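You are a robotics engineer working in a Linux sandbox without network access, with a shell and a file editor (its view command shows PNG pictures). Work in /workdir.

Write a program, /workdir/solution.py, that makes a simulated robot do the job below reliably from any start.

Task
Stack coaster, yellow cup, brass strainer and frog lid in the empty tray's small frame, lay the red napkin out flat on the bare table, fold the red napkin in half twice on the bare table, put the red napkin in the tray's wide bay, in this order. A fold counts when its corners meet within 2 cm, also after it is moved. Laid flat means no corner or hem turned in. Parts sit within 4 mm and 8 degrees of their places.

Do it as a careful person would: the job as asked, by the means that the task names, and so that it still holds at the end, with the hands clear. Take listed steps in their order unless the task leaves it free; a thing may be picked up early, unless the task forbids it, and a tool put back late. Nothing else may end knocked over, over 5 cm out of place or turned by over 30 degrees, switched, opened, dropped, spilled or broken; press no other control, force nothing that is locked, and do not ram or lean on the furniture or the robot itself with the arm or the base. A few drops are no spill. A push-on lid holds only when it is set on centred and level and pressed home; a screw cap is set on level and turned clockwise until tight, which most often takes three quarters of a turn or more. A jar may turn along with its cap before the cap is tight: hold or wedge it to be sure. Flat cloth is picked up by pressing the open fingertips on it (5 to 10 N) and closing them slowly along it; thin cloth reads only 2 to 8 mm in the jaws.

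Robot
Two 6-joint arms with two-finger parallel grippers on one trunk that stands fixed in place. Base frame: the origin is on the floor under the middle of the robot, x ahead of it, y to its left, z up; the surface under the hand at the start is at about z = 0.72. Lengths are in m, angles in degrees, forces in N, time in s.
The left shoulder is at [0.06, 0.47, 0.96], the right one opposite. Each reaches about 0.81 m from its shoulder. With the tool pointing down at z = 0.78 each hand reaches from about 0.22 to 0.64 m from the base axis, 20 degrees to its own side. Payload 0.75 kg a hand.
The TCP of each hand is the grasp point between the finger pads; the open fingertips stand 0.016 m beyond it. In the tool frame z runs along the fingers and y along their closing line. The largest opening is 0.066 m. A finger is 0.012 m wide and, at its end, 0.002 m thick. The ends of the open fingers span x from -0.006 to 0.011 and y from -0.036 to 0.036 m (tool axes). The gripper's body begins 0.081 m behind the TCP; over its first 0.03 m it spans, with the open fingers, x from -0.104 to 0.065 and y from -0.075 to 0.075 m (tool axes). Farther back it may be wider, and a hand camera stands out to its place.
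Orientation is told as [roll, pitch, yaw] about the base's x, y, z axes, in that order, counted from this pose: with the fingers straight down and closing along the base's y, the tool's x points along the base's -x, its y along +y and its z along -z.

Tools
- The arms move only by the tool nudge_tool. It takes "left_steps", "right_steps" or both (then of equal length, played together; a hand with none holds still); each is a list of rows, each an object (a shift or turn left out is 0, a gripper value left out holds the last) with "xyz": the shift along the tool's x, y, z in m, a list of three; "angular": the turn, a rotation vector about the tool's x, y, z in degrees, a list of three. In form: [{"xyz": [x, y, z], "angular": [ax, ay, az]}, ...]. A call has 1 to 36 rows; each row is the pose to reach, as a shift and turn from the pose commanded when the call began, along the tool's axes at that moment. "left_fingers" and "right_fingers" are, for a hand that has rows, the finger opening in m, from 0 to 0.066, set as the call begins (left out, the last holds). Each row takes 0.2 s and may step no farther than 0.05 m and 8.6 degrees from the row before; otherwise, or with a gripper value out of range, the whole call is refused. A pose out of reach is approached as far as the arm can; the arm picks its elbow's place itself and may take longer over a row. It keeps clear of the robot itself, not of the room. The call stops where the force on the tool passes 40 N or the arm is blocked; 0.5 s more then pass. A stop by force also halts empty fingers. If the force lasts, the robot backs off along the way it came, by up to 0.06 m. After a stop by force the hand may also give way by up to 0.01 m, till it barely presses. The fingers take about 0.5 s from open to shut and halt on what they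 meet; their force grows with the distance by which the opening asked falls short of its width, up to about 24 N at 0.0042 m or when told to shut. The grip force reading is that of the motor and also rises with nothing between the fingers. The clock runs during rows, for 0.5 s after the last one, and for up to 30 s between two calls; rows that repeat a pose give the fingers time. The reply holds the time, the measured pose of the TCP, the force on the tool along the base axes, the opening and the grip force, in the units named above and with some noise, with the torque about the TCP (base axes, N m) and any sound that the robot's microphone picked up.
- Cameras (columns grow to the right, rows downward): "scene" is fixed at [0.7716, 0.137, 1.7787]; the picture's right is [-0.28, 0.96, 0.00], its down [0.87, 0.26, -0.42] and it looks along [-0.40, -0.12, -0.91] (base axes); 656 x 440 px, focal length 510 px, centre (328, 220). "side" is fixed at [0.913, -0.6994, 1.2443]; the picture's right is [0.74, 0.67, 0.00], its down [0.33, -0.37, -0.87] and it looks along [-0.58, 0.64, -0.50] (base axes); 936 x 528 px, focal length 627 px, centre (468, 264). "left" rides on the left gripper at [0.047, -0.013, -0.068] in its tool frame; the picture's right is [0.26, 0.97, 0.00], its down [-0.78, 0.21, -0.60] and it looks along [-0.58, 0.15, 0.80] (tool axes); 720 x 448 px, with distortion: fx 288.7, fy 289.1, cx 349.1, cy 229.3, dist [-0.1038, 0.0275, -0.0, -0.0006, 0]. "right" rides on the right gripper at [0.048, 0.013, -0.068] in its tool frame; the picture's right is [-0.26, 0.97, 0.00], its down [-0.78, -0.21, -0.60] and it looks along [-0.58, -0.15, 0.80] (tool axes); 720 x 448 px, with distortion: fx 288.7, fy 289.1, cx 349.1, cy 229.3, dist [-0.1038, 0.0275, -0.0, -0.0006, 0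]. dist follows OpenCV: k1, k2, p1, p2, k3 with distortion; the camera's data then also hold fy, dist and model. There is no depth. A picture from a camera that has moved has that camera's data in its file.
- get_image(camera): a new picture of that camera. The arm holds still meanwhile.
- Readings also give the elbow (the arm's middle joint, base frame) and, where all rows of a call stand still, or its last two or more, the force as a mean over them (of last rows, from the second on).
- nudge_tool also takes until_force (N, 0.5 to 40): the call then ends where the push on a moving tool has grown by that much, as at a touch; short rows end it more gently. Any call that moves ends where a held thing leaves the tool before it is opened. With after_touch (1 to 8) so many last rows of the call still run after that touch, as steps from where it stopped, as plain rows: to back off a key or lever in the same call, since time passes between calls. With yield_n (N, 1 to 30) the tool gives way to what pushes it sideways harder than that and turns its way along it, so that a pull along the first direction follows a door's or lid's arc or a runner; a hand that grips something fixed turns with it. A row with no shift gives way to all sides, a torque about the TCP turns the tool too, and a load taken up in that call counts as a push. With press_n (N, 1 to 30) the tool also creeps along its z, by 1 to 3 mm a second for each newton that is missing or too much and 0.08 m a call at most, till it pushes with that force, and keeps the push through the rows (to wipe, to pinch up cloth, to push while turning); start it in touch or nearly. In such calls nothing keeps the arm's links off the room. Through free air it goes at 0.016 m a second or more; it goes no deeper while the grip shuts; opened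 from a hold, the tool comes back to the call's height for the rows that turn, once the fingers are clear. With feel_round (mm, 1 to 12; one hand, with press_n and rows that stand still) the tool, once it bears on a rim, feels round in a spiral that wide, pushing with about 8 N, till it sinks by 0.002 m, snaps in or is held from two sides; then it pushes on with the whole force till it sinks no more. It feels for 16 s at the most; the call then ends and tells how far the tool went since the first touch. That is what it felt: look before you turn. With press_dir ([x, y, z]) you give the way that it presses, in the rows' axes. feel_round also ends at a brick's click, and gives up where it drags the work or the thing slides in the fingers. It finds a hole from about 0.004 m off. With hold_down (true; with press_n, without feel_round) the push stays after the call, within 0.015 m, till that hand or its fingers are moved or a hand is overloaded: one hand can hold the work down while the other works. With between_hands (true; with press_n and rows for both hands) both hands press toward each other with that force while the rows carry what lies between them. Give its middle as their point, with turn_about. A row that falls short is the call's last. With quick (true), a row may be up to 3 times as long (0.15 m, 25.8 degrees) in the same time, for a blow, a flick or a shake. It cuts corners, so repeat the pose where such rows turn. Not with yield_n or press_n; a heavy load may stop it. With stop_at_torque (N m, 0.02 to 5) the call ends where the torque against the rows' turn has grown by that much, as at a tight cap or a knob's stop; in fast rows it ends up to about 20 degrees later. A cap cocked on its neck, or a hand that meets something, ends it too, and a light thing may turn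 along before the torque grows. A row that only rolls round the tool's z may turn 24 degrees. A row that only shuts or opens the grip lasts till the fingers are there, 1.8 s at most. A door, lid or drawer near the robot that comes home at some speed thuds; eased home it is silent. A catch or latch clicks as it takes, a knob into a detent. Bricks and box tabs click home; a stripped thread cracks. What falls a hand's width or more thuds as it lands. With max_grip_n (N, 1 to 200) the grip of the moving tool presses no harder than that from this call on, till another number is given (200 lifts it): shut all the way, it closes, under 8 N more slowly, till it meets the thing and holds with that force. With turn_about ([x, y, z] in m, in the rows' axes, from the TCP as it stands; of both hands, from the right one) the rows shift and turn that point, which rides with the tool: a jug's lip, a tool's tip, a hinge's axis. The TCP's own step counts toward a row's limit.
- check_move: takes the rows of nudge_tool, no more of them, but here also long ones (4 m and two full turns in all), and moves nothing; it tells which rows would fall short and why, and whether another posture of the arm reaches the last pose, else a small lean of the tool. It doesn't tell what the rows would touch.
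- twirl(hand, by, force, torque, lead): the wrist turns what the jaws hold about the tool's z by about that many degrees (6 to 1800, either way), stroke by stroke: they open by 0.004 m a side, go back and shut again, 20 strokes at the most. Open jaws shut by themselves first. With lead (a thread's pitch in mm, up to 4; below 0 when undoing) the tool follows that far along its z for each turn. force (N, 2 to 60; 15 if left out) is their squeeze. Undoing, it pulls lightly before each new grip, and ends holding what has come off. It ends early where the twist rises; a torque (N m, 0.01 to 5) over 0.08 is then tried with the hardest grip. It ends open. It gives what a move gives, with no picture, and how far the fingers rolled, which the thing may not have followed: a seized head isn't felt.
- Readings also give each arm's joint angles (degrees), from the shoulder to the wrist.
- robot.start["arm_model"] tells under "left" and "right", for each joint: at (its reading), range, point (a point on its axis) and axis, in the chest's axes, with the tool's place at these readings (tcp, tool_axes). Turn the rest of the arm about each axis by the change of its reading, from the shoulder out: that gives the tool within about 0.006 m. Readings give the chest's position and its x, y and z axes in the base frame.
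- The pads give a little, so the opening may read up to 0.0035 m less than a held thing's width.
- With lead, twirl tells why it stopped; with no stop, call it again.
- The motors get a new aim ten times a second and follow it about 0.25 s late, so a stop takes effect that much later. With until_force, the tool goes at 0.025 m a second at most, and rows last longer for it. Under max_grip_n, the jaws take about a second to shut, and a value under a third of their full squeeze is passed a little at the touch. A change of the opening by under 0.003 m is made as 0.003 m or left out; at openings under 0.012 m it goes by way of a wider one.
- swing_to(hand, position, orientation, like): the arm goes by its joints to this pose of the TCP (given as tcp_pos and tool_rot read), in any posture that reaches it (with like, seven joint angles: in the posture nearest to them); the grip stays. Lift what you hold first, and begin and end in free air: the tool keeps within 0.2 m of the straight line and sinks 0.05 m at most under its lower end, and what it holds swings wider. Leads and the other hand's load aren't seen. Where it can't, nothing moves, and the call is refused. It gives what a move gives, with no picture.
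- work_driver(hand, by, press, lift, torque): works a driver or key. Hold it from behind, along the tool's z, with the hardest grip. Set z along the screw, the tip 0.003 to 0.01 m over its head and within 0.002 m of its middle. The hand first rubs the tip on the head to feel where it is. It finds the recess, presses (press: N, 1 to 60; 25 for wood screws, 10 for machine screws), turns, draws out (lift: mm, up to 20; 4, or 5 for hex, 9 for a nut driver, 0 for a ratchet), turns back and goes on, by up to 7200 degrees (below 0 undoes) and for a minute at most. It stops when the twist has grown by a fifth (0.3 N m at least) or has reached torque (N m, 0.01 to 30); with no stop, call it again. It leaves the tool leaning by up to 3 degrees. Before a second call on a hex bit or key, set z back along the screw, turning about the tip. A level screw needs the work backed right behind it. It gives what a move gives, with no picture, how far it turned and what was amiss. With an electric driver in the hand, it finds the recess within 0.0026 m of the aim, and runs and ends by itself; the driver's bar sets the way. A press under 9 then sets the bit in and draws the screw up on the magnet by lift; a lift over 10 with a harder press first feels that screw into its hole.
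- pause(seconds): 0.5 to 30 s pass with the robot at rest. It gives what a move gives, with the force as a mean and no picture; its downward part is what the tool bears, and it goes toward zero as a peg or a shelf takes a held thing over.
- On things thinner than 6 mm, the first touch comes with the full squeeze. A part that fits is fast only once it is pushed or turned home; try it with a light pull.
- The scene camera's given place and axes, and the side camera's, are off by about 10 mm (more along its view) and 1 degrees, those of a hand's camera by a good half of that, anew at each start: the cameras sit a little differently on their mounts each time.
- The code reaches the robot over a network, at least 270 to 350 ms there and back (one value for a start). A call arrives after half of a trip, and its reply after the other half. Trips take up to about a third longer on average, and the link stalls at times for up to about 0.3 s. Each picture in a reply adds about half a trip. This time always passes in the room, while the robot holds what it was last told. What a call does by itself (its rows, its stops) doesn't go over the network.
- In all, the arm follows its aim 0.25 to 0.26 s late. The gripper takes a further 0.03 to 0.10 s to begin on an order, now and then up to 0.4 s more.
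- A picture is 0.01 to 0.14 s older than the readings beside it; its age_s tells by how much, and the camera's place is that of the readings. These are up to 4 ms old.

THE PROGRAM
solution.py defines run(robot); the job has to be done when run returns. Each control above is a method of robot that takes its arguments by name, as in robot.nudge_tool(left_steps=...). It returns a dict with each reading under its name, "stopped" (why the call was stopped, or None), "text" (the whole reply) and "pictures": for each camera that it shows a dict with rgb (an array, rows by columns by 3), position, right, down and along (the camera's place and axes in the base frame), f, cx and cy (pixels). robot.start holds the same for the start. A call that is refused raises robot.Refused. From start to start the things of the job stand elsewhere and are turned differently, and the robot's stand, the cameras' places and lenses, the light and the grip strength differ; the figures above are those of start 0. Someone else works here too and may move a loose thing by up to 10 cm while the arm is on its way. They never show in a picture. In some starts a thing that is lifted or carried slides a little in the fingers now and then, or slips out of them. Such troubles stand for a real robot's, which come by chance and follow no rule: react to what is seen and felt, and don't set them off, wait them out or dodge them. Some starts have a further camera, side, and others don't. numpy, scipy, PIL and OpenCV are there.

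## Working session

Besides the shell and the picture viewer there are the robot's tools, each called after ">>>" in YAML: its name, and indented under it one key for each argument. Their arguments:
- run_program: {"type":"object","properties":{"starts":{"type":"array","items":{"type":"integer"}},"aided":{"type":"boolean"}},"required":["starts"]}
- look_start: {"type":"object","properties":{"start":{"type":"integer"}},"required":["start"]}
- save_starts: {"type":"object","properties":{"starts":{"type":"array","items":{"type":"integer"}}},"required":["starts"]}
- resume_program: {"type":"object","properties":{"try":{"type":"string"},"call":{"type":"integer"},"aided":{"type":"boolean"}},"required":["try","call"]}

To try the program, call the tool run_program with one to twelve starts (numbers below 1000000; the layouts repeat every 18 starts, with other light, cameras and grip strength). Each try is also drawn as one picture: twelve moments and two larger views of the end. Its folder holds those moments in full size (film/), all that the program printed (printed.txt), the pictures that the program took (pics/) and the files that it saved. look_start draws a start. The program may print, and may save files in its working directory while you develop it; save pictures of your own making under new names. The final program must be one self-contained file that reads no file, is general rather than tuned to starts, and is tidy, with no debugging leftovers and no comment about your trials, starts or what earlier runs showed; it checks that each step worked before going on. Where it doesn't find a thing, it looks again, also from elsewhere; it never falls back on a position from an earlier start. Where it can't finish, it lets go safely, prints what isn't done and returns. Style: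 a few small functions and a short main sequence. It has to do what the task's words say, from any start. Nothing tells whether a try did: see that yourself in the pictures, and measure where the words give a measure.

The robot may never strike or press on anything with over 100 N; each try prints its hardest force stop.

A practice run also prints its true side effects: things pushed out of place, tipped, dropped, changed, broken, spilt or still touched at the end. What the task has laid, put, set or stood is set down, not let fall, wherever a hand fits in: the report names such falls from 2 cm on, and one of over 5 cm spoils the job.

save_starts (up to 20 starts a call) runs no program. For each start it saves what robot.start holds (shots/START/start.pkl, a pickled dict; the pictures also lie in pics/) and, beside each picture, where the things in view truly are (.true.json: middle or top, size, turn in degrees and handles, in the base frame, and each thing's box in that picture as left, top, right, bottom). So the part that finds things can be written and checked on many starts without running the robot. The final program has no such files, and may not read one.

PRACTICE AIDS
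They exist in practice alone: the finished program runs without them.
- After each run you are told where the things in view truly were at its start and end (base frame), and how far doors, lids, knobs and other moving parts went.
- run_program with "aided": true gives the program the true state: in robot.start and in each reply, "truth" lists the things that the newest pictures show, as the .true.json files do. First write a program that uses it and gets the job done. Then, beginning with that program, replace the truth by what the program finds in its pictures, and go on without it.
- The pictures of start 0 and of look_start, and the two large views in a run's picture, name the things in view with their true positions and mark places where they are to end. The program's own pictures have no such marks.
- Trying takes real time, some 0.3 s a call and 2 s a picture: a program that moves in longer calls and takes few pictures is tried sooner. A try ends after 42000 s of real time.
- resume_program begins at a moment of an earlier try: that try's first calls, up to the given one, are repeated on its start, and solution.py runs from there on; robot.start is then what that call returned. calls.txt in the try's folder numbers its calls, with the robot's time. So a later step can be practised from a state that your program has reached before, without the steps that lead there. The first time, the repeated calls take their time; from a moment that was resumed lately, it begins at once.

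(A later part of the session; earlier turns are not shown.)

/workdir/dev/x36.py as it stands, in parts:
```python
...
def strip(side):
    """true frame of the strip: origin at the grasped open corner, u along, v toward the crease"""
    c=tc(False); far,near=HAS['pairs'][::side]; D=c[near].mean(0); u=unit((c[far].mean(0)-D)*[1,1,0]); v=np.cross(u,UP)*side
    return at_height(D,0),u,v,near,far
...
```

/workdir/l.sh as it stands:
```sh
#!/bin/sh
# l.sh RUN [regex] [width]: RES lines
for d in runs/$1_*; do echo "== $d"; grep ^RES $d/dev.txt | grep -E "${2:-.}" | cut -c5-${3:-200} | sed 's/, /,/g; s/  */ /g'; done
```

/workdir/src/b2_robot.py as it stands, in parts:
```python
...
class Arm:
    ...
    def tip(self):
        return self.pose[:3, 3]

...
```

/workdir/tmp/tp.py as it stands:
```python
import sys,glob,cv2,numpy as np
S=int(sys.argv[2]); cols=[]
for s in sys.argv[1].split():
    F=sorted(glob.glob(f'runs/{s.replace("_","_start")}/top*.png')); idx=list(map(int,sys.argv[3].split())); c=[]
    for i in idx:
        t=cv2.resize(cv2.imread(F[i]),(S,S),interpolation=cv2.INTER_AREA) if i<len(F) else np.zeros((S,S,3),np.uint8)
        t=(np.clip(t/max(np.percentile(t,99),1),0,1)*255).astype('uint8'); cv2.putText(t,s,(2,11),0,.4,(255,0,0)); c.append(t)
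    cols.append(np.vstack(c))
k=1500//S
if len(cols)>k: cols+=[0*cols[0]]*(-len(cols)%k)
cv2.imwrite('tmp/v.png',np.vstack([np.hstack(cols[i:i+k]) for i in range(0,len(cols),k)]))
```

```bash
cd /workdir; ./l.sh 242 'end|crease|pinched|taken|carry' 170 | awk '/==/{p=($0~/375|379|383/)} p' | cut -c1-190; python3 tmp/tp.py '242_375 242_379 242_383' 330 '0 1 2 3'
```

```text
== runs/242_start375
end 1 [443,-68] 91 [[270,-8,9],[274,-6,17],[12,14,4],[-5,-5,2]]
 crease [-13,123]
 pinched 0.0019 hd-89 t23>-65 [3,108,4] moved [[-3,-3,0],[3,-7,0]] [(116,7.7),(116,7.9),(115,8.8),(108,9.9)]
 taken True [0.0019,0.0019] [[-5,3,-17],[-25,-2,-36]] [44,24,99]
end -1 [479,45] -92 [[-4,9,1],[-9,10,7],[-10,27,3],[-7,-5,5]]
 crease [-6,145]
 pinched 0.003 hd88 t24>57 [36,123,11] moved [[5,-5,0],[3,-5,-2],[3,-6,0],[0,3,0]] [(133,-11.1),(131,-11.6),(131,-11.8),(126,-12.9)]
 taken True [0.0019,0.0022] [[-25,49,-23],[-25,47,-30],[-23,4,-28],[-41,15,-21]] [61,28,97]
end -1 [483,36] -99 [[-7,10,1],[-13,11,6],[-7,19,5],[-7,-3,4]]
 crease [-12,146]
 pinched 0.0019 hd82 t24>50 [34,123,6] moved [[3,-8,0],[3,-8,-1],[3,-2,0],[-2,4,1]] [(133,-11.1),(136,-11.5),(127,-13.1),(125,-13.4)]
 taken False [0.0659,0.0019] [[6,12,74],[8,15,68],[21,10,71],[5,15,68]] False
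end -1 [479,39] -98 [[-1,-2,1],[-7,-1,4],[-2,12,4],[-7,-4,5]]
 crease [-17,136]
 pinched 0.0019 hd83 t23>52 [29,116,6] moved [[4,-8,0],[4,-7,1],[4,0,1],[2,-1,2]] [(121,-10.9),(122,-11.3),(115,-12.3),(116,-12.3)]
 taken True [0.0019,0.0019] [[-30,51,-20],[-31,49,-28],[-9,1,-27],[-30,7,-33]] [61,27,98]
 carry up 0.0019 hd-8 t30>-8 [-41,-352,184] [[9,28,202],[8,36,192],[-11,3,-28],[-30,4,-34]]
 carry lay 0.0019 hd-0 t30>-9 [-3,-30,157] [[30,-34,160],[34,-24,152],[-11,2,-28],[-29,4,-35]]
 carry lay 0.0019 hd0 t31>-63 [20,30,102] [[-25,-77,156],[7,-57,140],[-10,0,-27],[-28,2,-34]]
 carry lay 0.0019 hd-0 t42>-72 [46,74,27] [[-12,-86,94],[21,-93,103],[-10,-2,-27],[-29,0,-33]]
== runs/242_start379
end 1 [430,-118] 87 [[279,-2,3],[293,-1,7],[21,1,6],[0,0,3]]
 crease [-9,120]
 pinched 0.0022 hd-93 t23>-69 [10,104,7] moved [[1,-1,1],[1,-1,0]] [(114,7.8),(112,8.3),(112,8.4),(105,9.9)]
 taken True [0.0022,0.0016] [[-19,4,-28],[-21,-2,-45]] [42,23,95]
end -1 [469,28] -84 [[13,-2,1],[-2,-2,2],[4,9,2],[0,-2,3]]
 crease [-5,133]
 pinched 0.0019 hd-264 t24>66 [40,114,6] moved [[3,-5,0],[2,-5,1],[1,-5,0],[1,-2,1]] [(120,-11.2),(120,-11.3),(119,-11.4),(117,-12.1)]
 taken False [0.0659,0.0019] [[-1,-4,89],[-1,9,80],[10,5,83],[3,7,80]] False
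end -1 [477,27] -85 [[13,0,1],[-3,-1,3],[2,11,2],[-1,2,4]]
 crease [-9,133]
 pinched 0.0019 hd-265 t24>65 [40,110,12] moved [[2,-6,0],[1,-5,0],[1,-5,0],[-1,1,-1]] [(120,-11.0),(121,-10.9),(114,-12.5),(113,-12.6)]
 taken False [0.0659,0.0019] [[-1,-3,87],[-1,10,78],[11,6,81],[8,11,78]] False
end -1 [480,27] -85 [[14,-3,1],[-2,-2,3],[3,9,2],[-3,6,3]]
 crease [-7,136]
 pinched 0.0019 hd-266 t24>65 [36,110,8] moved [[5,-10,0],[5,-11,3],[2,-7,0],[-1,0,-1]] [(116,-11.4),(116,-11.5),(116,-11.4),(113,-12.4)]
 taken True [0.0016,0.0019] [[-24,39,-10],[-24,45,-26],[0,46,-18],[-12,-1,-24]] [59,29,98]
 carry up 0.0016 hd4 t31>3 [23,-336,196] [[26,15,211],[24,35,206],[46,21,197],[-13,-5,-29]]
 carry lay 0.0016 hd1 t31>-7 [-3,-31,159] [[29,68,153],[50,-97,163],[76,63,125],[-15,-5,-29]]
 carry lay 0.0016 hd0 t31>-64 [20,29,102] [[-6,40,90],[23,-102,169],[48,35,80],[-15,-3,-28]]
 carry lay 0.0016 hd1 t42>-71 [44,74,26] [[4,-31,52],[42,-148,154],[62,-31,40],[-15,-3,-28]]
== runs/242_start383
end 1 [442,-79] 91 [[262,0,1],[276,-9,5],[2,-5,6],[-15,12,1]]
 crease [-25,121]
 pinched 0.0022 hd-90 t23>-66 [-9,107,8] moved [[3,-4,1],[3,-7,0]] [(114,7.7),(115,7.6),(112,8.6),(109,9.4)]
 taken True [0.002,0.0018] [[-24,7,-23],[-17,-1,-37]] [44,25,95]
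end -1 [472,53] -90 [[9,3,1],[-5,-4,1],[-4,-4,2],[-6,1,7]]
 crease [-3,133]
 pinched 0.0023 hd-270 t24>59 [43,114,8] moved [[5,-3,0],[4,-3,1],[4,5,0],[-2,12,-1]] [(121,-10.8),(122,-10.8),(116,-12.2),(117,-12.4)]
 taken True [0.0029,0.0022] [[-27,4,-11],[-30,-4,-27],[-26,-3,-21],[-6,-2,26]] [63,29,95]
 carry up 0.0029 hd0 t30>1 [4,-404,186] [[-31,1,-13],[-33,-7,-29],[-27,-4,-21],[-9,-3,23]]
 carry lay 0.0029 hd1 t30>-7 [-5,-31,158] [[-33,1,-13],[-34,-6,-30],[-29,-4,-22],[-11,-4,23]]
 carry lay 0.0029 hd-0 t31>-63 [22,32,102] [[-32,0,-12],[-34,-8,-30],[-28,-6,-22],[-10,-6,23]]
 carry lay 0.0029 hd1 t42>-71 [45,73,27] [[-29,5,-12],[-34,-7,-29],[-28,-6,-20],[-9,-10,22]]
```

View /workdir/tmp/v.png

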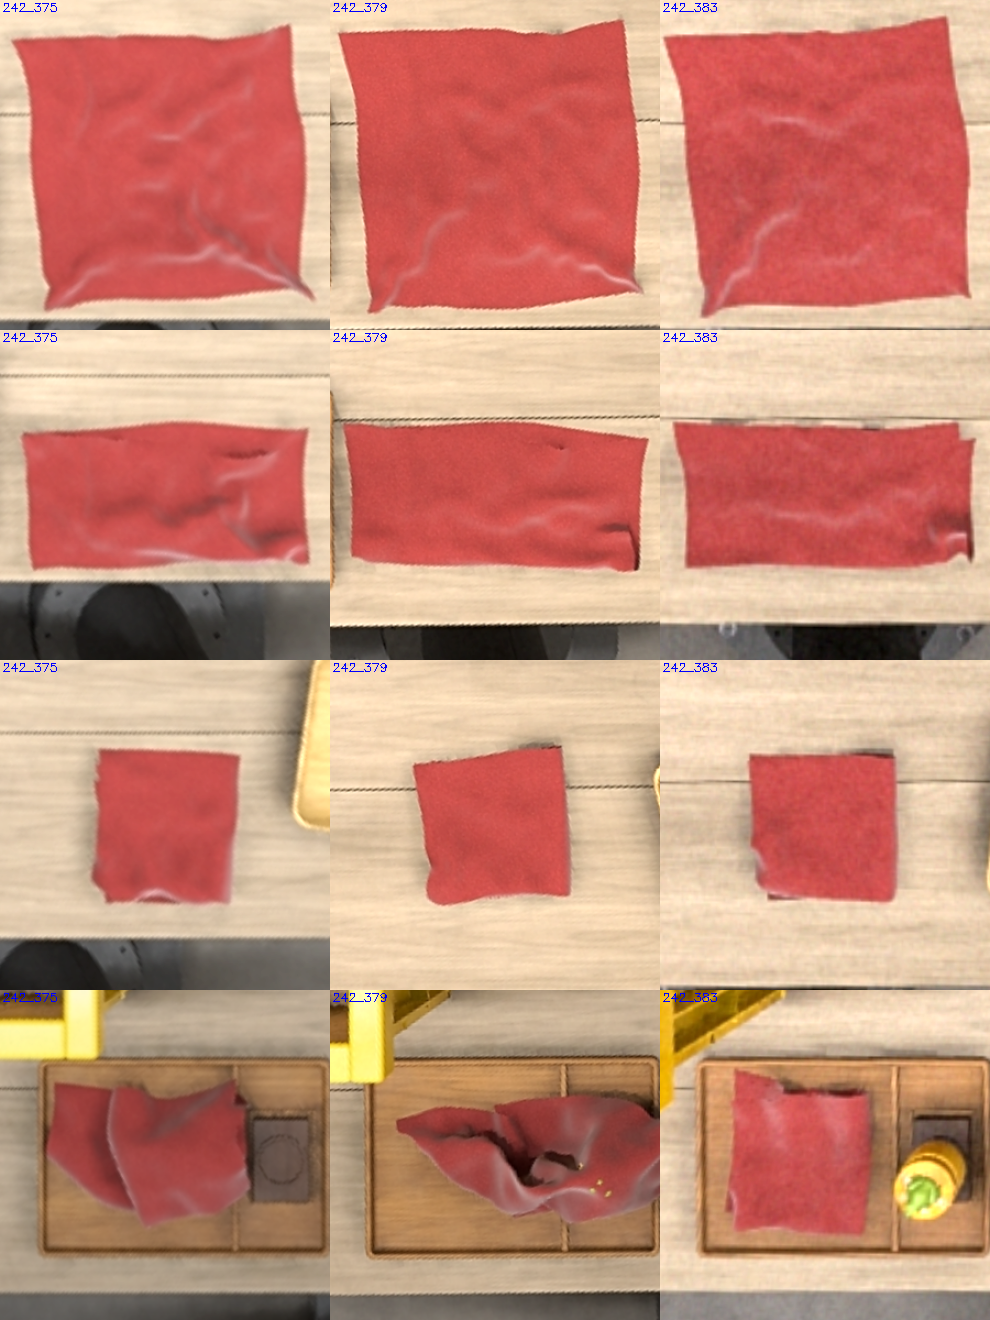

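```bash
cd /workdir; cat > tmp/st25.py <<'E'
import sys,re,glob,ast,numpy as np
fr=int(sys.argv[1])
for d in sorted(glob.glob('runs/*_start*')):
    n=int(d[5:8])
    if n<fr: continue
    try: L=[l[4:].strip() for l in open(d+'/dev.txt') if l.startswith('RES')]
    except Exception as e: continue
    side=None; out=[]; f2=''
    for l in L:
        if l.startswith('end '): side=int(l.split()[1]); 
        if side==-1:
            if l.startswith('crease'): cr=ast.literal_eval(l.split()[1])
            if l.startswith('pinched'):
                w=l.split(); tip=ast.literal_eval(w[4]); mv=ast.literal_eval(w[6]); cl=ast.literal_eval(w[7])
                out.append(f"w{float(w[1])*1e3:.1f} d{cr[1]-cl[0][0]},{cr[1]-cl[-1][0]},{cr[1]-tip[1]} z{tip[2]} t{cl[0][1]:.0f},{cl[-1][1]:.0f} mv{[m[1] for m in mv]}".replace(', ',','))
            if l.startswith('taken') and out:
                w=l.split(); c=ast.literal_eval(w[3]); out[-1]+=' -> '+(''.join('X' if abs(k[1])<20 else '.' for k in c)+w[2] if w[1]=='True' else 'no')
    if out: print(d[5:8],d.split('start')[1],' | '.join(out))
E
grep -c RES runs/242_start375/dev.txt; head -c 600 runs/242_start375/dev.txt; python3 tmp/st25.py 224
```

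```text
102
RES P {'lay': 6, 'pics': 0}
   ease 0.0 ['hd-70 t0>0', 'hd70 t0>0']
#1 t=4.8 rt=3 20 {'left_fingers': 0.066, 'right_fingers': 0.066} l:[0.161, 0.2211, 0.986][0.4, -0.3, -70.3] F[1.9, -7.3, 1.7] w0.0659 r:[0.1595, -0.221, 0.9875][-0.4, -0.2, 69.8] F[3.2, 7.0, 2.6] w0.0659  
   miss l [1.1 1.1 0. ]
   miss r [-0.4 -1.   1.5]
#2 pic {'camera': 'scene'}
   ease 0.0 ['hd0 t0>0']
#3 t=10.0 rt=6 18 {} l:[0.3572, 0.3572, 0.9725][-0.2, 0.7, 0.0] F[-6.3, 1.5, -2.6] w0.0659  
   miss l [-3.  -0.9 -3.5]
#4 pic {'camera': 'left'}
   ease 0.0 ['hd0 t0>0', 'hd30 t35>30']
#5 t=15.4 rt=10 18 {} l:[0.3613, 0.35Traceback (most recent call last):
  File "/workdir/tmp/st25.py", line 12, in <module>
    if l.startswith('crease'): cr=ast.literal_eval(l.split()[1])
                                  ~~~~~~~~~~~~~~~~^^^^^^^^^^^^^^
    node_or_string = parse(node_or_string.lstrip(" \t"), mode='eval')
    return compile(source, filename, mode, flags,
                   _feature_version=feature_version, optimize=optimize)
  File "<unknown>", line 1
    [0,
    ^
SyntaxError: '[' was never closed
```

```bash
cd /workdir; sed -i "s/L=\[l\[4:\].strip() for/L=[l[4:].strip().replace(', ',',') for/" tmp/st25.py; python3 tmp/st25.py 224 2>&1 | tail -80
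```

```text
224 287 w1.8 d5,19,22 z10 t-6,-9 mv[-7,-8,-8,-7] -> XX..[0.0028,0.0018]
224 288 w2.7 d9,10,9 z5 t-6,-6 mv[2,2,-1,2] -> XXXX[0.0026,0.0027]
225 248 w2.3 d8,14,13 z7 t-6,-7 mv[1,0,1,5] -> XXXX[0.0025,0.0025]
225 261 w1.7 d9,14,14 z17 t-4,-5 mv[0,0,0,0] -> no | w1.7 d8,13,14 z18 t-4,-5 mv[0,0,0,0] -> no | w1.2 d9,10,11 z20 t-4,-5 mv[0,0,1,2] -> ...X[0.0017,0.0012]
225 279 w2.5 d8,12,17 z9 t-6,-7 mv[1,2,3,12] -> XXXX[0.0027,0.0022]
225 280 w6.1 d7,13,15 z4 t-6,-8 mv[-2,-4,8,7] -> ...X[0.0017,0.0026] | w2.3 d10,13,11 z6 t-6,-7 mv[8,7,6,23] -> ...X[0.0017,0.002] | w2.0 d9,13,12 z7 t-6,-7 mv[7,6,7,15] -> ..XX[0.0017,0.002]
225 287 w2.1 d9,13,14 z9 t-6,-7 mv[-2,-2,-6,3] -> XXXX[0.0024,0.0021]
225 289 w1.8 d8,13,13 z6 t-6,-8 mv[3,3,6,15] -> no | w2.5 d8,12,15 z6 t-6,-8 mv[2,1,2,5] -> XXXX[0.0025,0.0025]
225 290 w2.3 d8,14,13 z4 t-6,-7 mv[10,9,6,6] -> ..X.[0.0023,0.0023]
225 291 w1.7 d7,8,9 z6 t-6,-7 mv[1,2,7,8] -> no | w2.0 d9,12,14 z8 t-6,-7 mv[1,2,-1,4] -> XX.X[0.0051,0.002]
225 292 w2.6 d8,12,14 z7 t-6,-7 mv[4,11,6,13] -> XXXX[0.0022,0.0026]
225 293 w1.8 d9,11,8 z5 t-6,-7 mv[-1,0,3,18] -> no | w2.6 d10,13,14 z8 t-6,-6 mv[4,3,7,9] -> ..XX[0.0018,0.0018] | w1.8 d10,12,14 z10 t-6,-7 mv[3,4,10,16] -> ..XX[0.0018,0.0018]
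225 294 w2.0 d7,11,13 z10 t-6,-7 mv[2,1,2,0] -> ..XX[0.0017,0.0017] | w7.6 d11,13,13 z8 t-6,-6 mv[1,1,4,6] -> ..XX[0.0017,0.0073] | w2.0 d8,13,12 z9 t-6,-7 mv[-1,-1,5,16] -> ..XX[0.002,0.002]
225 296 w2.2 d6,13,14 z5 t-6,-8 mv[0,0,0,0] -> XXXX[0.0076,0.0022]
226 289 w2.5 d10,12,11 z5 t-11,-12 mv[1,1,1,7] -> XXXX[0.0025,0.0025]
226 290 w0.0 d6,13,14 z4 t-8,-11 mv[-8,-7,-6,-4] -> no | w2.0 d8,13,13 z6 t-5,-6 mv[2,-2,0,1] -> XXXX[0.0023,0.0023]
226 292 w2.6 d10,15,18 z6 t-11,-12 mv[-1,-1,-2,2] -> XXXX[0.0026,0.0026]
226 296 w2.2 d9,13,14 z6 t-8,-10 mv[-1,-3,-5,-1] -> XXXX[0.0029,0.0022]
226 299 w1.9 d4,13,12 z5 t-11,-12 mv[0,1,0,4] -> ..XX[0.0016,0.0019] | w1.9 d9,13,14 z7 t-12,-13 mv[0,0,7,7] -> ...X[0.0019,0.0019] | w1.9 d8,12,14 z9 t-12,-13 mv[0,0,2,-1] -> no | w1.9 d8,11,17 z8 t-12,-14 mv[1,1,5,3] -> ..XX[0.0019,0.0019]
226 302 w3.0 d8,12,16 z12 t-9,-10 mv[7,21,13,14] -> XXXX[0.0027,0.0027]
226 303 w1.8 d8,14,15 z7 t-9,-11 mv[-5,-7,-6,-3] -> ..XX[0.0022,0.0018]
226 304 w2.1 d10,13,15 z12 t-8,-9 mv[10,11,8,6] -> no | w1.8 d8,11,13 z6 t-10,-12 mv[-7,-6,-1,7] -> ..XX[0.0018,0.0018] | w2.1 d8,12,11 z7 t-12,-13 mv[14,9,12,11] -> ..XX[0.0021,0.0021]
226 306 w2.1 d8,12,12 z4 t-9,-10 mv[2,2,2,2] -> XXXX[0.0027,0.0021]
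227 307 w2.0 d8,13,11 z3 t-11,-12 mv[2,3,1,7] -> XXXX[0.0027,0.002]
227 309 w1.9 d8,10,12 z7 t-12,-12 mv[-1,-2,3,8] -> XX..[0.002,0.0019] | w5.8 d10,13,11 z9 t-13,-14 mv[2,1,11,5] -> XX..[0.0022,0.003]
227 311 w2.3 d9,13,13 z7 t-11,-12 mv[0,-1,-2,3] -> XXXX[0.0026,0.0023]
227 312 w2.9 d10,13,15 z9 t-11,-12 mv[8,8,7,13] -> XXXX[0.0026,0.0026]
227 315 w1.7 d8,12,13 z13 t-11,-12 mv[0,0,-3,0] -> ..X.[0.0013,0.0017] | w1.7 d7,12,12 z21 t-12,-14 mv[0,-1,1,0] -> ..X.[0.0019,0.0017] | w1.7 d8,11,13 z21 t-9,-10 mv[0,0,0,0] -> ..X.[0.0015,0.0017]
227 316 w2.2 d6,11,13 z9 t-11,-13 mv[-1,0,4,0] -> ..XX[0.0016,0.0022] | w4.7 d8,11,14 z3 t-13,-14 mv[-4,-4,6,12] -> XXXX[0.0029,0.0022]
227 318 w2.2 d7,11,15 z6 t-11,-13 mv[-1,0,0,7] -> XXXX[0.0025,0.0022]
227 319 w2.4 d10,13,13 z5 t-11,-12 mv[0,0,-1,6] -> XXXX[0.0026,0.0024]
227 320 w2.4 d8,14,14 z5 t-11,-12 mv[0,0,0,3] -> XXXX[0.0024,0.0024]
227 321 w2.4 d7,13,15 z7 t-11,-13 mv[-2,-3,-4,-1] -> XXXX[0.0027,0.0024]
227 323 w2.5 d9,13,13 z6 t-11,-12 mv[-1,-1,0,2] -> XXXX[0.0025,0.0025]
230 324 w2.7 d6,14,14 z5 t-11,-13 mv[1,1,1,10] -> XXXX[0.0027,0.0027]
230 326 w2.0 d8,12,13 z7 t-11,-12 mv[4,4,3,4] -> XXXX[0.0024,0.002]
230 327 w1.9 d9,14,14 z7 t-11,-12 mv[-3,-4,9,6] -> ..XX[0.0019,0.0019] | w1.9 d9,12,12 z7 t-13,-14 mv[-3,-3,5,8] -> ..XX[0.0019,0.0019] | w1.9 d8,12,13 z8 t-13,-14 mv[-2,-2,-3,-2] -> ..XX[0.0019,0.0019]
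230 328 w2.3 d9,15,16 z8 t-11,-12 mv[2,2,10,14] -> .XXX[0.002,0.0023] | w2.3 d9,11,15 z12 t-13,-14 mv[2,10,9,12] -> .XXX[0.0026,0.0023]
230 331 w2.0 d8,11,11 z6 t-11,-12 mv[-1,-1,-2,10] -> XXXX[0.0025,0.002]
230 332 w2.4 d8,13,15 z5 t-11,-13 mv[-1,-1,-3,9] -> XXXX[0.0028,0.0024]
230 334 w1.6 d7,14,13 z2 t-11,-13 mv[-3,-1,0,1] -> XXXX[0.0025,0.0016]
230 335 w2.4 d7,10,10 z4 t-11,-12 mv[1,2,4,14] -> .XXX[0.0029,0.0024]
230 349 w3.2 d7,13,15 z12 t-11,-12 mv[1,0,-1,6] -> XXXX[0.0026,0.0022]
235 350 w2.5 d8,11,12 z6 t-11,-12 mv[-2,-2,-4,-1] -> XXXX[0.0027,0.0025]
235 351 w2.0 d8,11,13 z5 t-11,-12 mv[0,0,0,0] -> XXXX[0.0026,0.002]
235 352 w2.7 d7,14,15 z7 t-11,-12 mv[-3,-2,-3,0] -> XXXX[0.0029,0.0023]
235 353 w1.9 d6,10,13 z14 t-11,-13 mv[-11,-13,-13,15] -> ...X[0.0019,0.0019] | w1.7 d8,8,10 z10 t-13,-15 mv[0,0,0,3] -> ..XX[0.0019,0.0017] | w1.7 d9,9,10 z11 t-13,-14 mv[0,0,0,0] -> ..XX[0.0019,0.0017]
235 354 w2.0 d8,12,16 z9 t-11,-13 mv[-3,-3,-5,-4] -> XXXX[0.0029,0.0018]
235 357 w1.8 d9,12,12 z6 t-11,-12 mv[-5,-6,-7,5] -> ..XX[0.0018,0.0018] | w1.8 d7,16,18 z5 t-13,-16 mv[-6,-7,-7,-8] -> ..XX[0.0023,0.0018]
235 358 w0.0 d8,18,18 z0 t-11,-13 mv[-3,-4,-3,-3] -> no | w1.7 d8,16,17 z3 t-8,-9 mv[-5,-5,7,13] -> ..XX[0.0019,0.0017] | w1.7 d8,12,13 z7 t-10,-11 mv[0,0,1,2] -> ...X[0.0017,0.0017]
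235 359 w2.2 d10,9,10 z9 t-11,-12 mv[1,1,-5,7] -> XXXX[0.0025,0.0022]
235 360 w1.9 d8,12,15 z10 t-11,-12 mv[-1,-1,-1,1] -> ..XX[0.0019,0.0019] | w1.7 d9,10,10 z4 t-13,-14 mv[0,1,5,8] -> ..XX[0.0019,0.0017] | w1.9 d9,9,9 z6 t-13,-14 mv[-1,0,0,3] -> ..XX[0.0019,0.0019]
235 372 w2.1 d8,9,12 z9 t-11,-12 mv[0,0,-4,13] -> ...X[0.0018,0.0021] | w2.4 d7,9,12 z6 t-14,-15 mv[-11,-11,-7,14] -> ...X[0.0018,0.0024] | w3.8 d8,10,10 z7 t-13,-14 mv[3,2,7,21] -> ...X[0.0018,0.0035]
236 360 w2.0 d7,11,13 z9 t-11,-12 mv[-1,-1,-3,0] -> no | w1.9 d5,11,13 z8 t-13,-14 mv[-2,-2,-2,5] -> no | w1.7 d6,11,13 z8 t-13,-14 mv[1,2,2,3] -> no | w1.7 d9,13,14 z6 t-13,-14 mv[-3,-3,-2,-2] -> ..XX[0.002,0.0017]
237 360 w2.4 d13,15,16 z11 t-11,-12 mv[-3,-2,2,11] -> XXXX[0.0029,0.0024]
238 360 w1.7 d9,10,10 z7 t-8,-9 mv[-1,-1,-2,8] -> no | w2.9 d14,16,19 z9 t-10,-11 mv[-2,-2,0,1] -> XXXX[0.0026,0.002]
239 360 w2.2 d7,16,19 z12 t-11,-13 mv[-8,-9,-10,-7] -> XXXX[0.0029,0.002]
240 360 w4.4 d14,22,23 z9 t-12,-13 mv[-6,-6,-3,3] -> XXXX[0.0031,0.0024]
241 361 w8.7 d11,17,18 z6 t-11,-13 mv[-4,-4,-7,-1] -> XXXX[0.0031,0.0031]
241 362 w2.4 d10,18,18 z3 t-11,-13 mv[-6,-6,-6,-7] -> XXXX[0.0024,0.0024]
241 363 w2.3 d10,18,23 z14 t-11,-13 mv[-2,-1,-4,1] -> XXXX[0.0027,0.0021]
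241 365 w2.2 d12,18,17 z8 t-11,-12 mv[-6,-7,-7,-5] -> XXXX[0.0026,0.0022]
241 366 w2.4 d10,18,14 z8 t-11,-13 mv[2,2,16,18] -> XXXX[0.0027,0.0024]
241 367 w1.9 d13,16,16 z9 t-11,-12 mv[-10,-10,-10,-2] -> no | w1.9 d16,22,22 z8 t-12,-12 mv[-16,-17,-10,-10] -> no | w1.7 d16,21,19 z4 t-11,-12 mv[-13,-13,-8,-7] -> ..XX[0.0019,0.0017]
241 368 w2.0 d11,17,17 z5 t-11,-14 mv[-6,-6,-7,-6] -> no | w2.0 d15,18,21 z6 t-11,-12 mv[-7,-7,-9,-7] -> no | w2.0 d16,22,23 z5 t-11,-13 mv[-9,-9,-10,-10] -> XXXX[0.0027,0.0019]
241 369 w1.7 d11,20,20 z5 t-11,-13 mv[-7,-7,0,5] -> no | w2.1 d14,21,22 z5 t-11,-13 mv[-6,-5,2,3] -> XXXX[0.0027,0.002]
241 370 w1.8 d11,18,19 z6 t-11,-12 mv[-17,-17,-7,3] -> no | w8.8 d16,19,20 z7 t-11,-12 mv[-10,-11,6,2] -> ..XX[0.002,0.008] | w3.7 d15,20,21 z6 t-11,-13 mv[-1,0,10,16] -> ..XX[0.0018,0.0037]
241 371 w2.0 d12,16,17 z10 t-11,-13 mv[-4,-4,-7,5] -> no | w2.0 d14,23,24 z9 t-11,-14 mv[0,1,-7,3] -> no | w2.3 d16,21,23 z6 t-11,-12 mv[0,0,-7,-3] -> ..XX[0.002,0.0023]
241 373 w2.3 d12,16,21 z8 t-11,-13 mv[-3,-3,-6,3] -> XXXX[0.0023,0.0023]
242 374 w1.9 d13,16,17 z7 t-11,-12 mv[-5,-6,-4,3] -> no | w1.9 d13,22,20 z7 t-11,-13 mv[-12,-12,-11,-9] -> no | w2.9 d18,20,20 z9 t-11,-12 mv[-6,-6,-5,-4] -> XXXX[0.0025,0.0021]
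242 375 w3.0 d12,19,22 z11 t-11,-13 mv[-5,-5,-6,3] -> ..XX[0.0019,0.0022] | w1.9 d13,21,23 z6 t-11,-13 mv[-8,-8,-2,4] -> no | w1.9 d15,20,20 z6 t-11,-12 mv[-8,-7,0,-1] -> ..XX[0.0019,0.0019]
242 376 w2.6 d13,20,21 z9 t-11,-12 mv[-5,-5,-6,-2] -> XXXX[0.0026,0.0022]
242 377 w2.3 d12,17,17 z7 t-11,-13 mv[-5,-4,-7,-3] -> XXXX[0.0026,0.0022]
242 378 w2.3 d12,17,16 z3 t-11,-13 mv[0,0,-3,-1] -> XXXX[0.0026,0.0023]
242 379 w1.9 d13,16,19 z6 t-11,-12 mv[-5,-5,-5,-2] -> no | w1.9 d13,20,23 z12 t-11,-13 mv[-6,-5,-5,1] -> no | w1.9 d20,23,26 z8 t-11,-12 mv[-10,-11,-7,0] -> ...X[0.0016,0.0019]
242 380 w2.0 d11,17,19 z5 t-11,-13 mv[-6,-6,-7,-5] -> no | w2.7 d11,25,28 z6 t-11,-14 mv[-17,-17,-18,-18] -> XXXX[0.0027,0.002]
242 381 w2.5 d12,17,19 z8 t-12,-13 mv[-4,-4,-5,1] -> XXXX[0.0025,0.0025]
242 382 w2.5 d9,16,18 z8 t-11,-13 mv[-3,-2,-3,0] -> XXXX[0.0025,0.0024]
242 383 w2.3 d12,16,19 z8 t-11,-12 mv[-3,-3,5,12] -> XXXX[0.0029,0.0022]
242 384 w2.2 d10,19,21 z10 t-11,-13 mv[-4,-4,-5,-4] -> XXXX[0.0026,0.0022]
```

```bash
cd /workdir; cat src/a_base.py src/b2_robot.py
```

```text
"""Stacks a guest tea set in its tray, then lays out, folds and stows the napkin.

The scene camera finds things and checks each step; the hand cameras calibrate the arms
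and measure close up. A hand's pose is that of the point between its fingertips.
Lengths are in metres and angles in degrees unless a comment says otherwise.
"""
import copy
from collections import namedtuple
from contextlib import suppress
from functools import partial
from itertools import count, permutations, product, takewhile

import cv2
import numpy as np
from scipy import ndimage
from scipy.optimize import least_squares
from scipy.spatial.transform import Rotation

TABLE = 0.72                 # height of the table top
TIP = 0.016                  # fingertips beyond the TCP
OPEN = 0.066                 # largest finger opening
UP = np.array([0.0, 0.0, 1.0])


class Trouble(Exception):
    """A step that could not be done."""


# ---------------------------------------------------------------- geometry

def turn(vector):
    """Rotation matrix of a rotation vector in radians."""
    return cv2.Rodrigues(np.asarray(vector, float))[0]


def frame(rotation=np.eye(3), position=(0, 0, 0)):
    pose = np.eye(4)
    pose[:3, :3], pose[:3, 3] = rotation, position
    return pose


def level(position, yaw=0.0):
    return frame(turn(UP * np.radians(yaw)), position)


def hand_pose(tip, yaw=0.0, lean=0.0):
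    """Fingers down, closing across the heading yaw and leaning toward it."""
    return level(tip, yaw) @ frame(turn([0, -np.radians(lean), 0]) @ np.diag([-1.0, 1, -1]))


def aimed(target, yaw, lean, away):
    """A hand pose at a distance from the target, which then shows clear of the fingers in its camera."""
    return hand_pose(target, yaw, lean) @ frame(position=[0.3 * away - 0.014, 0, -away])


def shifted(pose, by):
    return frame(position=by) @ pose


def nudged(pose, change):
    """The pose after a shift and a turn (radians) about its own origin."""
    return frame(turn(change[3:]) @ pose[:3, :3], pose[:3, 3] + change[:3])


def tilted(pose, yaw, tilt):
    """The hand with its fingers swung toward a heading."""
    return nudged(pose, np.r_[0, 0, 0, -toward(yaw + 90) * np.radians(tilt)])


def apply(pose, points):
    return np.asarray(points) @ pose[:3, :3].T + pose[:3, 3]


def gap(a, b):
    """Shift and rotation vector (radians) from pose a to pose b, in base axes."""
    return b[:3, 3] - a[:3, 3], Rotation.from_matrix(b[:3, :3] @ a[:3, :3].T).as_rotvec()


def between(a, b, share):
    shift, spin = gap(a, b)
    return frame(turn(spin * share) @ a[:3, :3], a[:3, 3] + shift * share)


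def norm(v):
    return np.linalg.norm(v, axis=-1)


def dot(a, b):
    return np.sum(a * b, axis=-1)


def unit(v):
    return v / (norm(v)[..., None] + 1e-12)


def heading(v):
    return np.degrees(np.arctan2(v[1], v[0]))


def toward(yaw):
    return np.array([np.cos(np.radians(yaw)), np.sin(np.radians(yaw)), 0.0])


def wrap(angle, period=360):
    return (angle + period / 2) % period - period / 2


def at_height(point, height):
    return np.array([point[0], point[1], TABLE + height])


# ---------------------------------------------------------------- the robot

# How readily a hand yields, as Room.ease takes it.
FREE = (0.01, 15, 15, 15)    # empty, in the air
HELD = (0, 15, 20, 15)       # with cloth in its fingers
TAUT = (0.002, 15, 20, 15)   # the same, where its place matters less
LEVEL = (0, 0, 15, 4)        # both fingertips at one height


class Arm:
    """Kinematics of one arm, with its lag and the errors that its readings do not show."""

    JOINTS = [0, 1, 3, 4, 5, 6]
    # Spread of the errors: joint zeros (radians), base shift, camera shift and turn.
    SPREAD = np.array([.012, .008, .008, .04, .04, .05] + [.006] * 3 + [.004] * 3 + [.008] * 3)
    # How far friction lets each joint trail its command.
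    PLAY = np.radians([.15, .65, .42, .1, .12, .1])

    def __init__(self, side, start):
        model, chest = start["arm_model"][side], np.array(start["chest position"])
        self.side = side
        self.zero = np.radians(model["at"])[self.JOINTS]
        self.limits = np.radians(model["range"])[self.JOINTS]
        self.points = np.array(model["point"])[self.JOINTS] + chest
        self.axes = unit(np.array(model["axis"])[self.JOINTS])
        tool = Rotation.from_matrix(np.array(model["tool_axes"]).T).as_matrix()
        self.tool = frame(tool, model["tcp"] + chest) @ frame(position=UP * TIP)
        self.shoulder = self.points[1]
        self.error, self.wood = np.zeros(len(self.SPREAD)), None
        self.floor = 0.0             # how high the fingertips seem to be when they touch the table
        self.note(start)
        self.play = np.zeros(6)
        self.take_stock()

    def note(self, reply):
        angles = Rotation.from_euler("xyz", reply[self.side + "_tool_rot"], degrees=True)
        tcp = frame(angles.as_matrix() @ np.diag([-1.0, 1, -1]), reply[self.side + "_tcp_pos"])
        self.read = tcp @ frame(position=UP * TIP)
        self.joints = self.solve(self.read, np.radians(reply[self.side + "_joint angles"])[self.JOINTS])[0]
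        self.width = reply[self.side + "_grip_width"]

    def take_stock(self):
        """Counts what the hand has missed so far as done, so that the next move makes up for it."""
        self.sent = self.chain(self.joints + self.play)[0]

    def chain(self, joints):
        """The hand's pose, and a point and the axis of each joint."""
        pose, points, axes = np.eye(4), [], []
        for point, axis, angle in zip(self.points, self.axes, joints - self.zero):
            points.append(apply(pose, point))
            axes.append(pose[:3, :3] @ axis)
            spin = turn(axis * angle)
            pose = pose @ frame(spin, point - spin @ point)
        return pose @ self.tool, np.array(points), np.array(axes)

    def solve(self, pose, joints):
        """Joint angles near the given ones for a pose, and how far they miss it."""
        for _ in range(25):
            now, points, axes = self.chain(joints)
            miss = np.concatenate(gap(now, pose))
            if norm(miss) < 2e-5:
                break
            slope = np.hstack([np.cross(axes, now[:3, 3] - points), axes]).T
            step = slope.T @ np.linalg.solve(slope @ slope.T + 1e-4 * np.eye(6), miss)
            joints = np.clip(joints + step / max(1, 2 * norm(step)), *self.limits.T)
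        return joints, norm(miss)

    def posture(self, poses):
        """For a stack of hand poses: elbows, wrists, and the wrist's swing, bend and roll in degrees."""
        fingers = poses[:, :3, 2]
        wrist = poses[:, :3, 3] - 0.216 * fingers
        span = norm(wrist - self.shoulder)[:, None]
        out = (wrist - self.shoulder) / span
        hinge = unit(np.cross(UP, out))
        along = (span ** 2 + 0.306 ** 2 - 0.3 ** 2) / (2 * span)
        elbow = self.shoulder + out * along + np.cross(out, hinge) * np.sqrt(np.maximum(0.306 ** 2 - along ** 2, 0))
        fore = unit(wrist - elbow)
        axis = unit(np.cross(fore, fingers))
        swing, roll, flat = (np.arctan2(dot(np.cross(a, b), about), dot(a, b)) for a, b, about in (
            (hinge, axis, fore), (axis, poses[:, :3, 1], fingers), (hinge, poses[:, :3, 1], fingers)))
        bend = np.arccos(np.clip(dot(fore, fingers), -1, 1))
        return elbow, wrist, np.degrees([swing, bend, flat + wrap(roll - flat, 2 * np.pi)]).T

    def halfway(self, a, b):
        """A pose between two, on the way round that the wrist can roll."""
        outward = np.array([heading(pose[:3, 3] - self.shoulder) for pose in (a, b)])
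        first, last = outward + wrap([heading(pose[:3, 1]) - 90 for pose in (a, b)] - outward)
        half = np.r_[0, 0, 0, UP * np.radians(last - first) / 2]
        return between(nudged(a, half), nudged(b, -half), 0.5)

    def true_pose(self, joints, error):
        return shifted(self.chain(joints + error[:6])[0], error[6:9])

    @property
    def pose(self):
        return self.true_pose(self.joints, self.error)

    @property
    def tip(self):
        return self.pose[:3, 3]

    def pressing(self, force):
        """The options that make a call press straight down."""
        return {"press_n": force, "press_dir": (-self.pose[2, :3]).tolist()}

    def outline(self):
        """Centres and radii of balls that cover the whole arm."""
        elbow, wrist, _ = self.posture(self.pose[None])
        links = np.vstack([np.linspace(wrist[0], elbow[0], 12), np.linspace(elbow[0], self.shoulder, 10)])
        hand = Room.BALLS[:, :3] + np.outer(Room.BALLS[:, 4], [0, self.width / 2, 0])
        tips = [(0, side * self.width / 2, -back) for side in (-1, 1) for back in (.005, .017, .042)]
        return (np.vstack([apply(self.pose, np.vstack([hand, tips])), links]),
                np.r_[Room.BALLS[:, 3], [.005, .007, .012] * 2, [.03] * 12, [.045] * 10])

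    def lead(self, poses):
        """Commands that take the hand truly through the poses, each with the joints' share of play."""
        joints, anchor, play, last, out = self.joints, self.joints, self.play, self.sent, []
        for pose in poses:
            joints = self.solve(shifted(pose, -self.error[6:9]), joints + self.error[:6])[0] - self.error[:6]
            moved = np.abs(joints - anchor) > 0.001
            play = np.where(moved, self.PLAY * np.sign(joints - anchor), play)
            anchor = np.where(moved, joints, anchor)
            command = self.chain(anchor + play)[0]
            shift, spin = gap(last, command)
            last = between(last, command, 1 / max(1, norm(shift) / 0.046, norm(spin) / 0.11))
            out.append((last, play))
        return out

    def row(self, command):
        """The step from the last command to this one, as nudge_tool takes it."""
        step = frame(position=UP * TIP) @ np.linalg.inv(self.sent) @ command @ frame(position=-UP * TIP)
        return {"xyz": step[:3, 3].tolist(),
                "angular": Rotation.from_matrix(step[:3, :3]).as_rotvec(degrees=True).tolist()}


class Rig:
    """Both arms and the cameras."""

    def __init__(self, robot):
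        self.robot = robot
        self.left, self.right = Arm("left", robot.start), Arm("right", robot.start)
        self.arms = (self.left, self.right)
        self.room, self.stand = Room(), Stand()
        self.slipped = False         # whether the last call ended with a part slipping out of the fingers

    def look(self, arm=None):
        """A new picture from a hand's camera, or else from the scene camera."""
        mount = arm or self.stand
        picture = self.robot.get_image(camera=mount.side)["pictures"][mount.side]
        return View(picture, mount, [other for other in self.arms if other is not arm])

    def strain(self, stations):
        """By how much both hands would pass their limits at these stations, all in all."""
        poses = {arm: np.array([station[arm] for station in stations]) for arm in self.arms}
        return norm(self.room.strain(poses, {arm: arm.width for arm in self.arms}, self.arms).max(0))

    def ease(self, stations, give, grip=None):
        """The stations, changed so as to keep clear and in reach, and the worst strain that is left."""
        eased, change, worst = [], None, 0.0
        widths = {arm: arm.width if grip is None or arm not in stations[0] else grip for arm in self.arms}
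        for goals in stations:
            poses, change, strain = self.room.ease(now(self.arms) | goals, widths, {arm: give for arm in goals}, change)
            eased.append(poses)
            worst = max(worst, strain)
        return eased, worst

    def steer(self, *stations, give=HELD, **options):
        """A move on which the hands turn aside as far as they must, and pass by a station that stops them."""
        for shift in (give[0], FREE[0]):
            way, strain = self.ease(fill([now(stations[0]), *stations], 0.04, 12), (shift, *give[1:]), options.get("grip"))
            if strain < Room.MARGIN:
                break
        else:
            raise Trouble("no clear way for the arms")
        for attempt in range(3):
            if (through := self.move(*way, **options)) or self.slipped:
                return through
            reached = np.argmin([sum(norm(arm.tip - goal[:3, 3]) for arm, goal in goals.items()) for goals in way])
            way = way[reached + 2:] or way[-1:]
        return False

    def travel(self, goals, over=0.13, give=FREE, speed=0.17, **options):
        """Takes the hands up to a height over the table, across and down to their goals."""
        def raised(pose):
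            return shifted(pose, UP * max(0, TABLE + over - pose[2, 3]))

        first, last = ({arm: raised(poses[arm]) for arm in goals} for poses in (now(goals), goals))
        halfway = {arm: arm.halfway(first[arm], last[arm]) for arm in goals}
        return self.steer(first, halfway, last, goals, give=give, speed=speed, **options)

    def move(self, *stations, speed=0.14, grip=None, free=True, **options):
        """Takes the hands through stations, each a pose for every moving arm. True unless stopped.

        What a free move misses, the next one makes up for; not so where a touch may hold it back.
        """
        arms = list(stations[0])
        dense = fill([now(arms), *stations], 0.2 * speed, 5.0)
        plans = {arm: arm.lead([station[arm] for station in dense]) for arm in arms}
        for first in range(0, len(dense), 27):
            part = {arm: plan[first:first + 27] for arm, plan in plans.items()}
            if not self.send({arm: [arm.row(pose) for pose, _ in plan] for arm, plan in part.items()}, grip, options):
                return False
            for arm, plan in part.items():
                arm.sent, arm.play = plan[-1]
        for arm in arms:
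            if free:
                arm.take_stock()
        return True

    def send(self, rows, grip, options):
        call = dict(options)
        for arm in rows:
            call[arm.side + "_steps"] = rows[arm]
            if grip is not None:
                call[arm.side + "_fingers"] = float(grip)
        try:
            reply = self.robot.nudge_tool(**call)
        except self.robot.Refused as refusal:
            raise Trouble(f"a move was refused ({refusal})")
        self.slipped = "left the tool" in (reply["stopped"] or "") and any(arm.width > .04 for arm in rows)
        short = bool(reply["stopped"]) or "out of reach" in reply["text"]
        for arm in self.arms:
            arm.note(reply)
            if reply["stopped"] or (arm in rows and (short or "press_n" in options)):
                arm.take_stock()
        return not short

    def lower(self, goals, hover=0.005, within=0.0012, point=(0, 0, 0)):
        """Stops over the goals to correct what a point of the hand misses, then goes down. False if held up."""
        def off(arm):
            return norm(apply(arm.pose - goals[arm], point)[:2]) > within

        if not self.move(lifted(goals, hover), speed=0.045):
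            return False
        for _ in range(4):
            if arms := list(filter(off, goals)):
                self.move({arm: shifted(goals[arm], UP * (arm.tip[2] - goals[arm][2, 3] - .0005)) for arm in arms})
        return self.move(goals, speed=0.02, free=False) and all(arm.tip[2] < goals[arm][2, 3] + .004 for arm in goals)

    def stay(self, arms, rows=1, grip=None, **options):
        self.send({arm: [{"xyz": [0, 0, 0]}] * rows for arm in arms}, grip, options)
        for arm in arms:
            arm.take_stock()

    def press(self, arm, force, rows, grip=None, **options):
        self.stay([arm], rows, grip, **arm.pressing(force), **options)


def now(arms):
    return {arm: arm.pose for arm in arms}


def lifted(poses, height):
    return {arm: shifted(pose, UP * height) for arm, pose in poses.items()}


def fill(stations, shift, spin):
    """The stations after the first, with more between them so that no step exceeds shift or spin."""
    dense = []
    for last, goals in zip(stations, stations[1:]):
        gaps = [gap(last[arm], goals[arm]) for arm in goals]
        steps = max(1, int(np.ceil(max(max(norm(s) / shift, np.degrees(norm(r)) / spin) for s, r in gaps))))
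        dense += [{arm: between(last[arm], goals[arm], (k + 1) / steps) for arm in goals} for k in range(steps)]
    return dense
```

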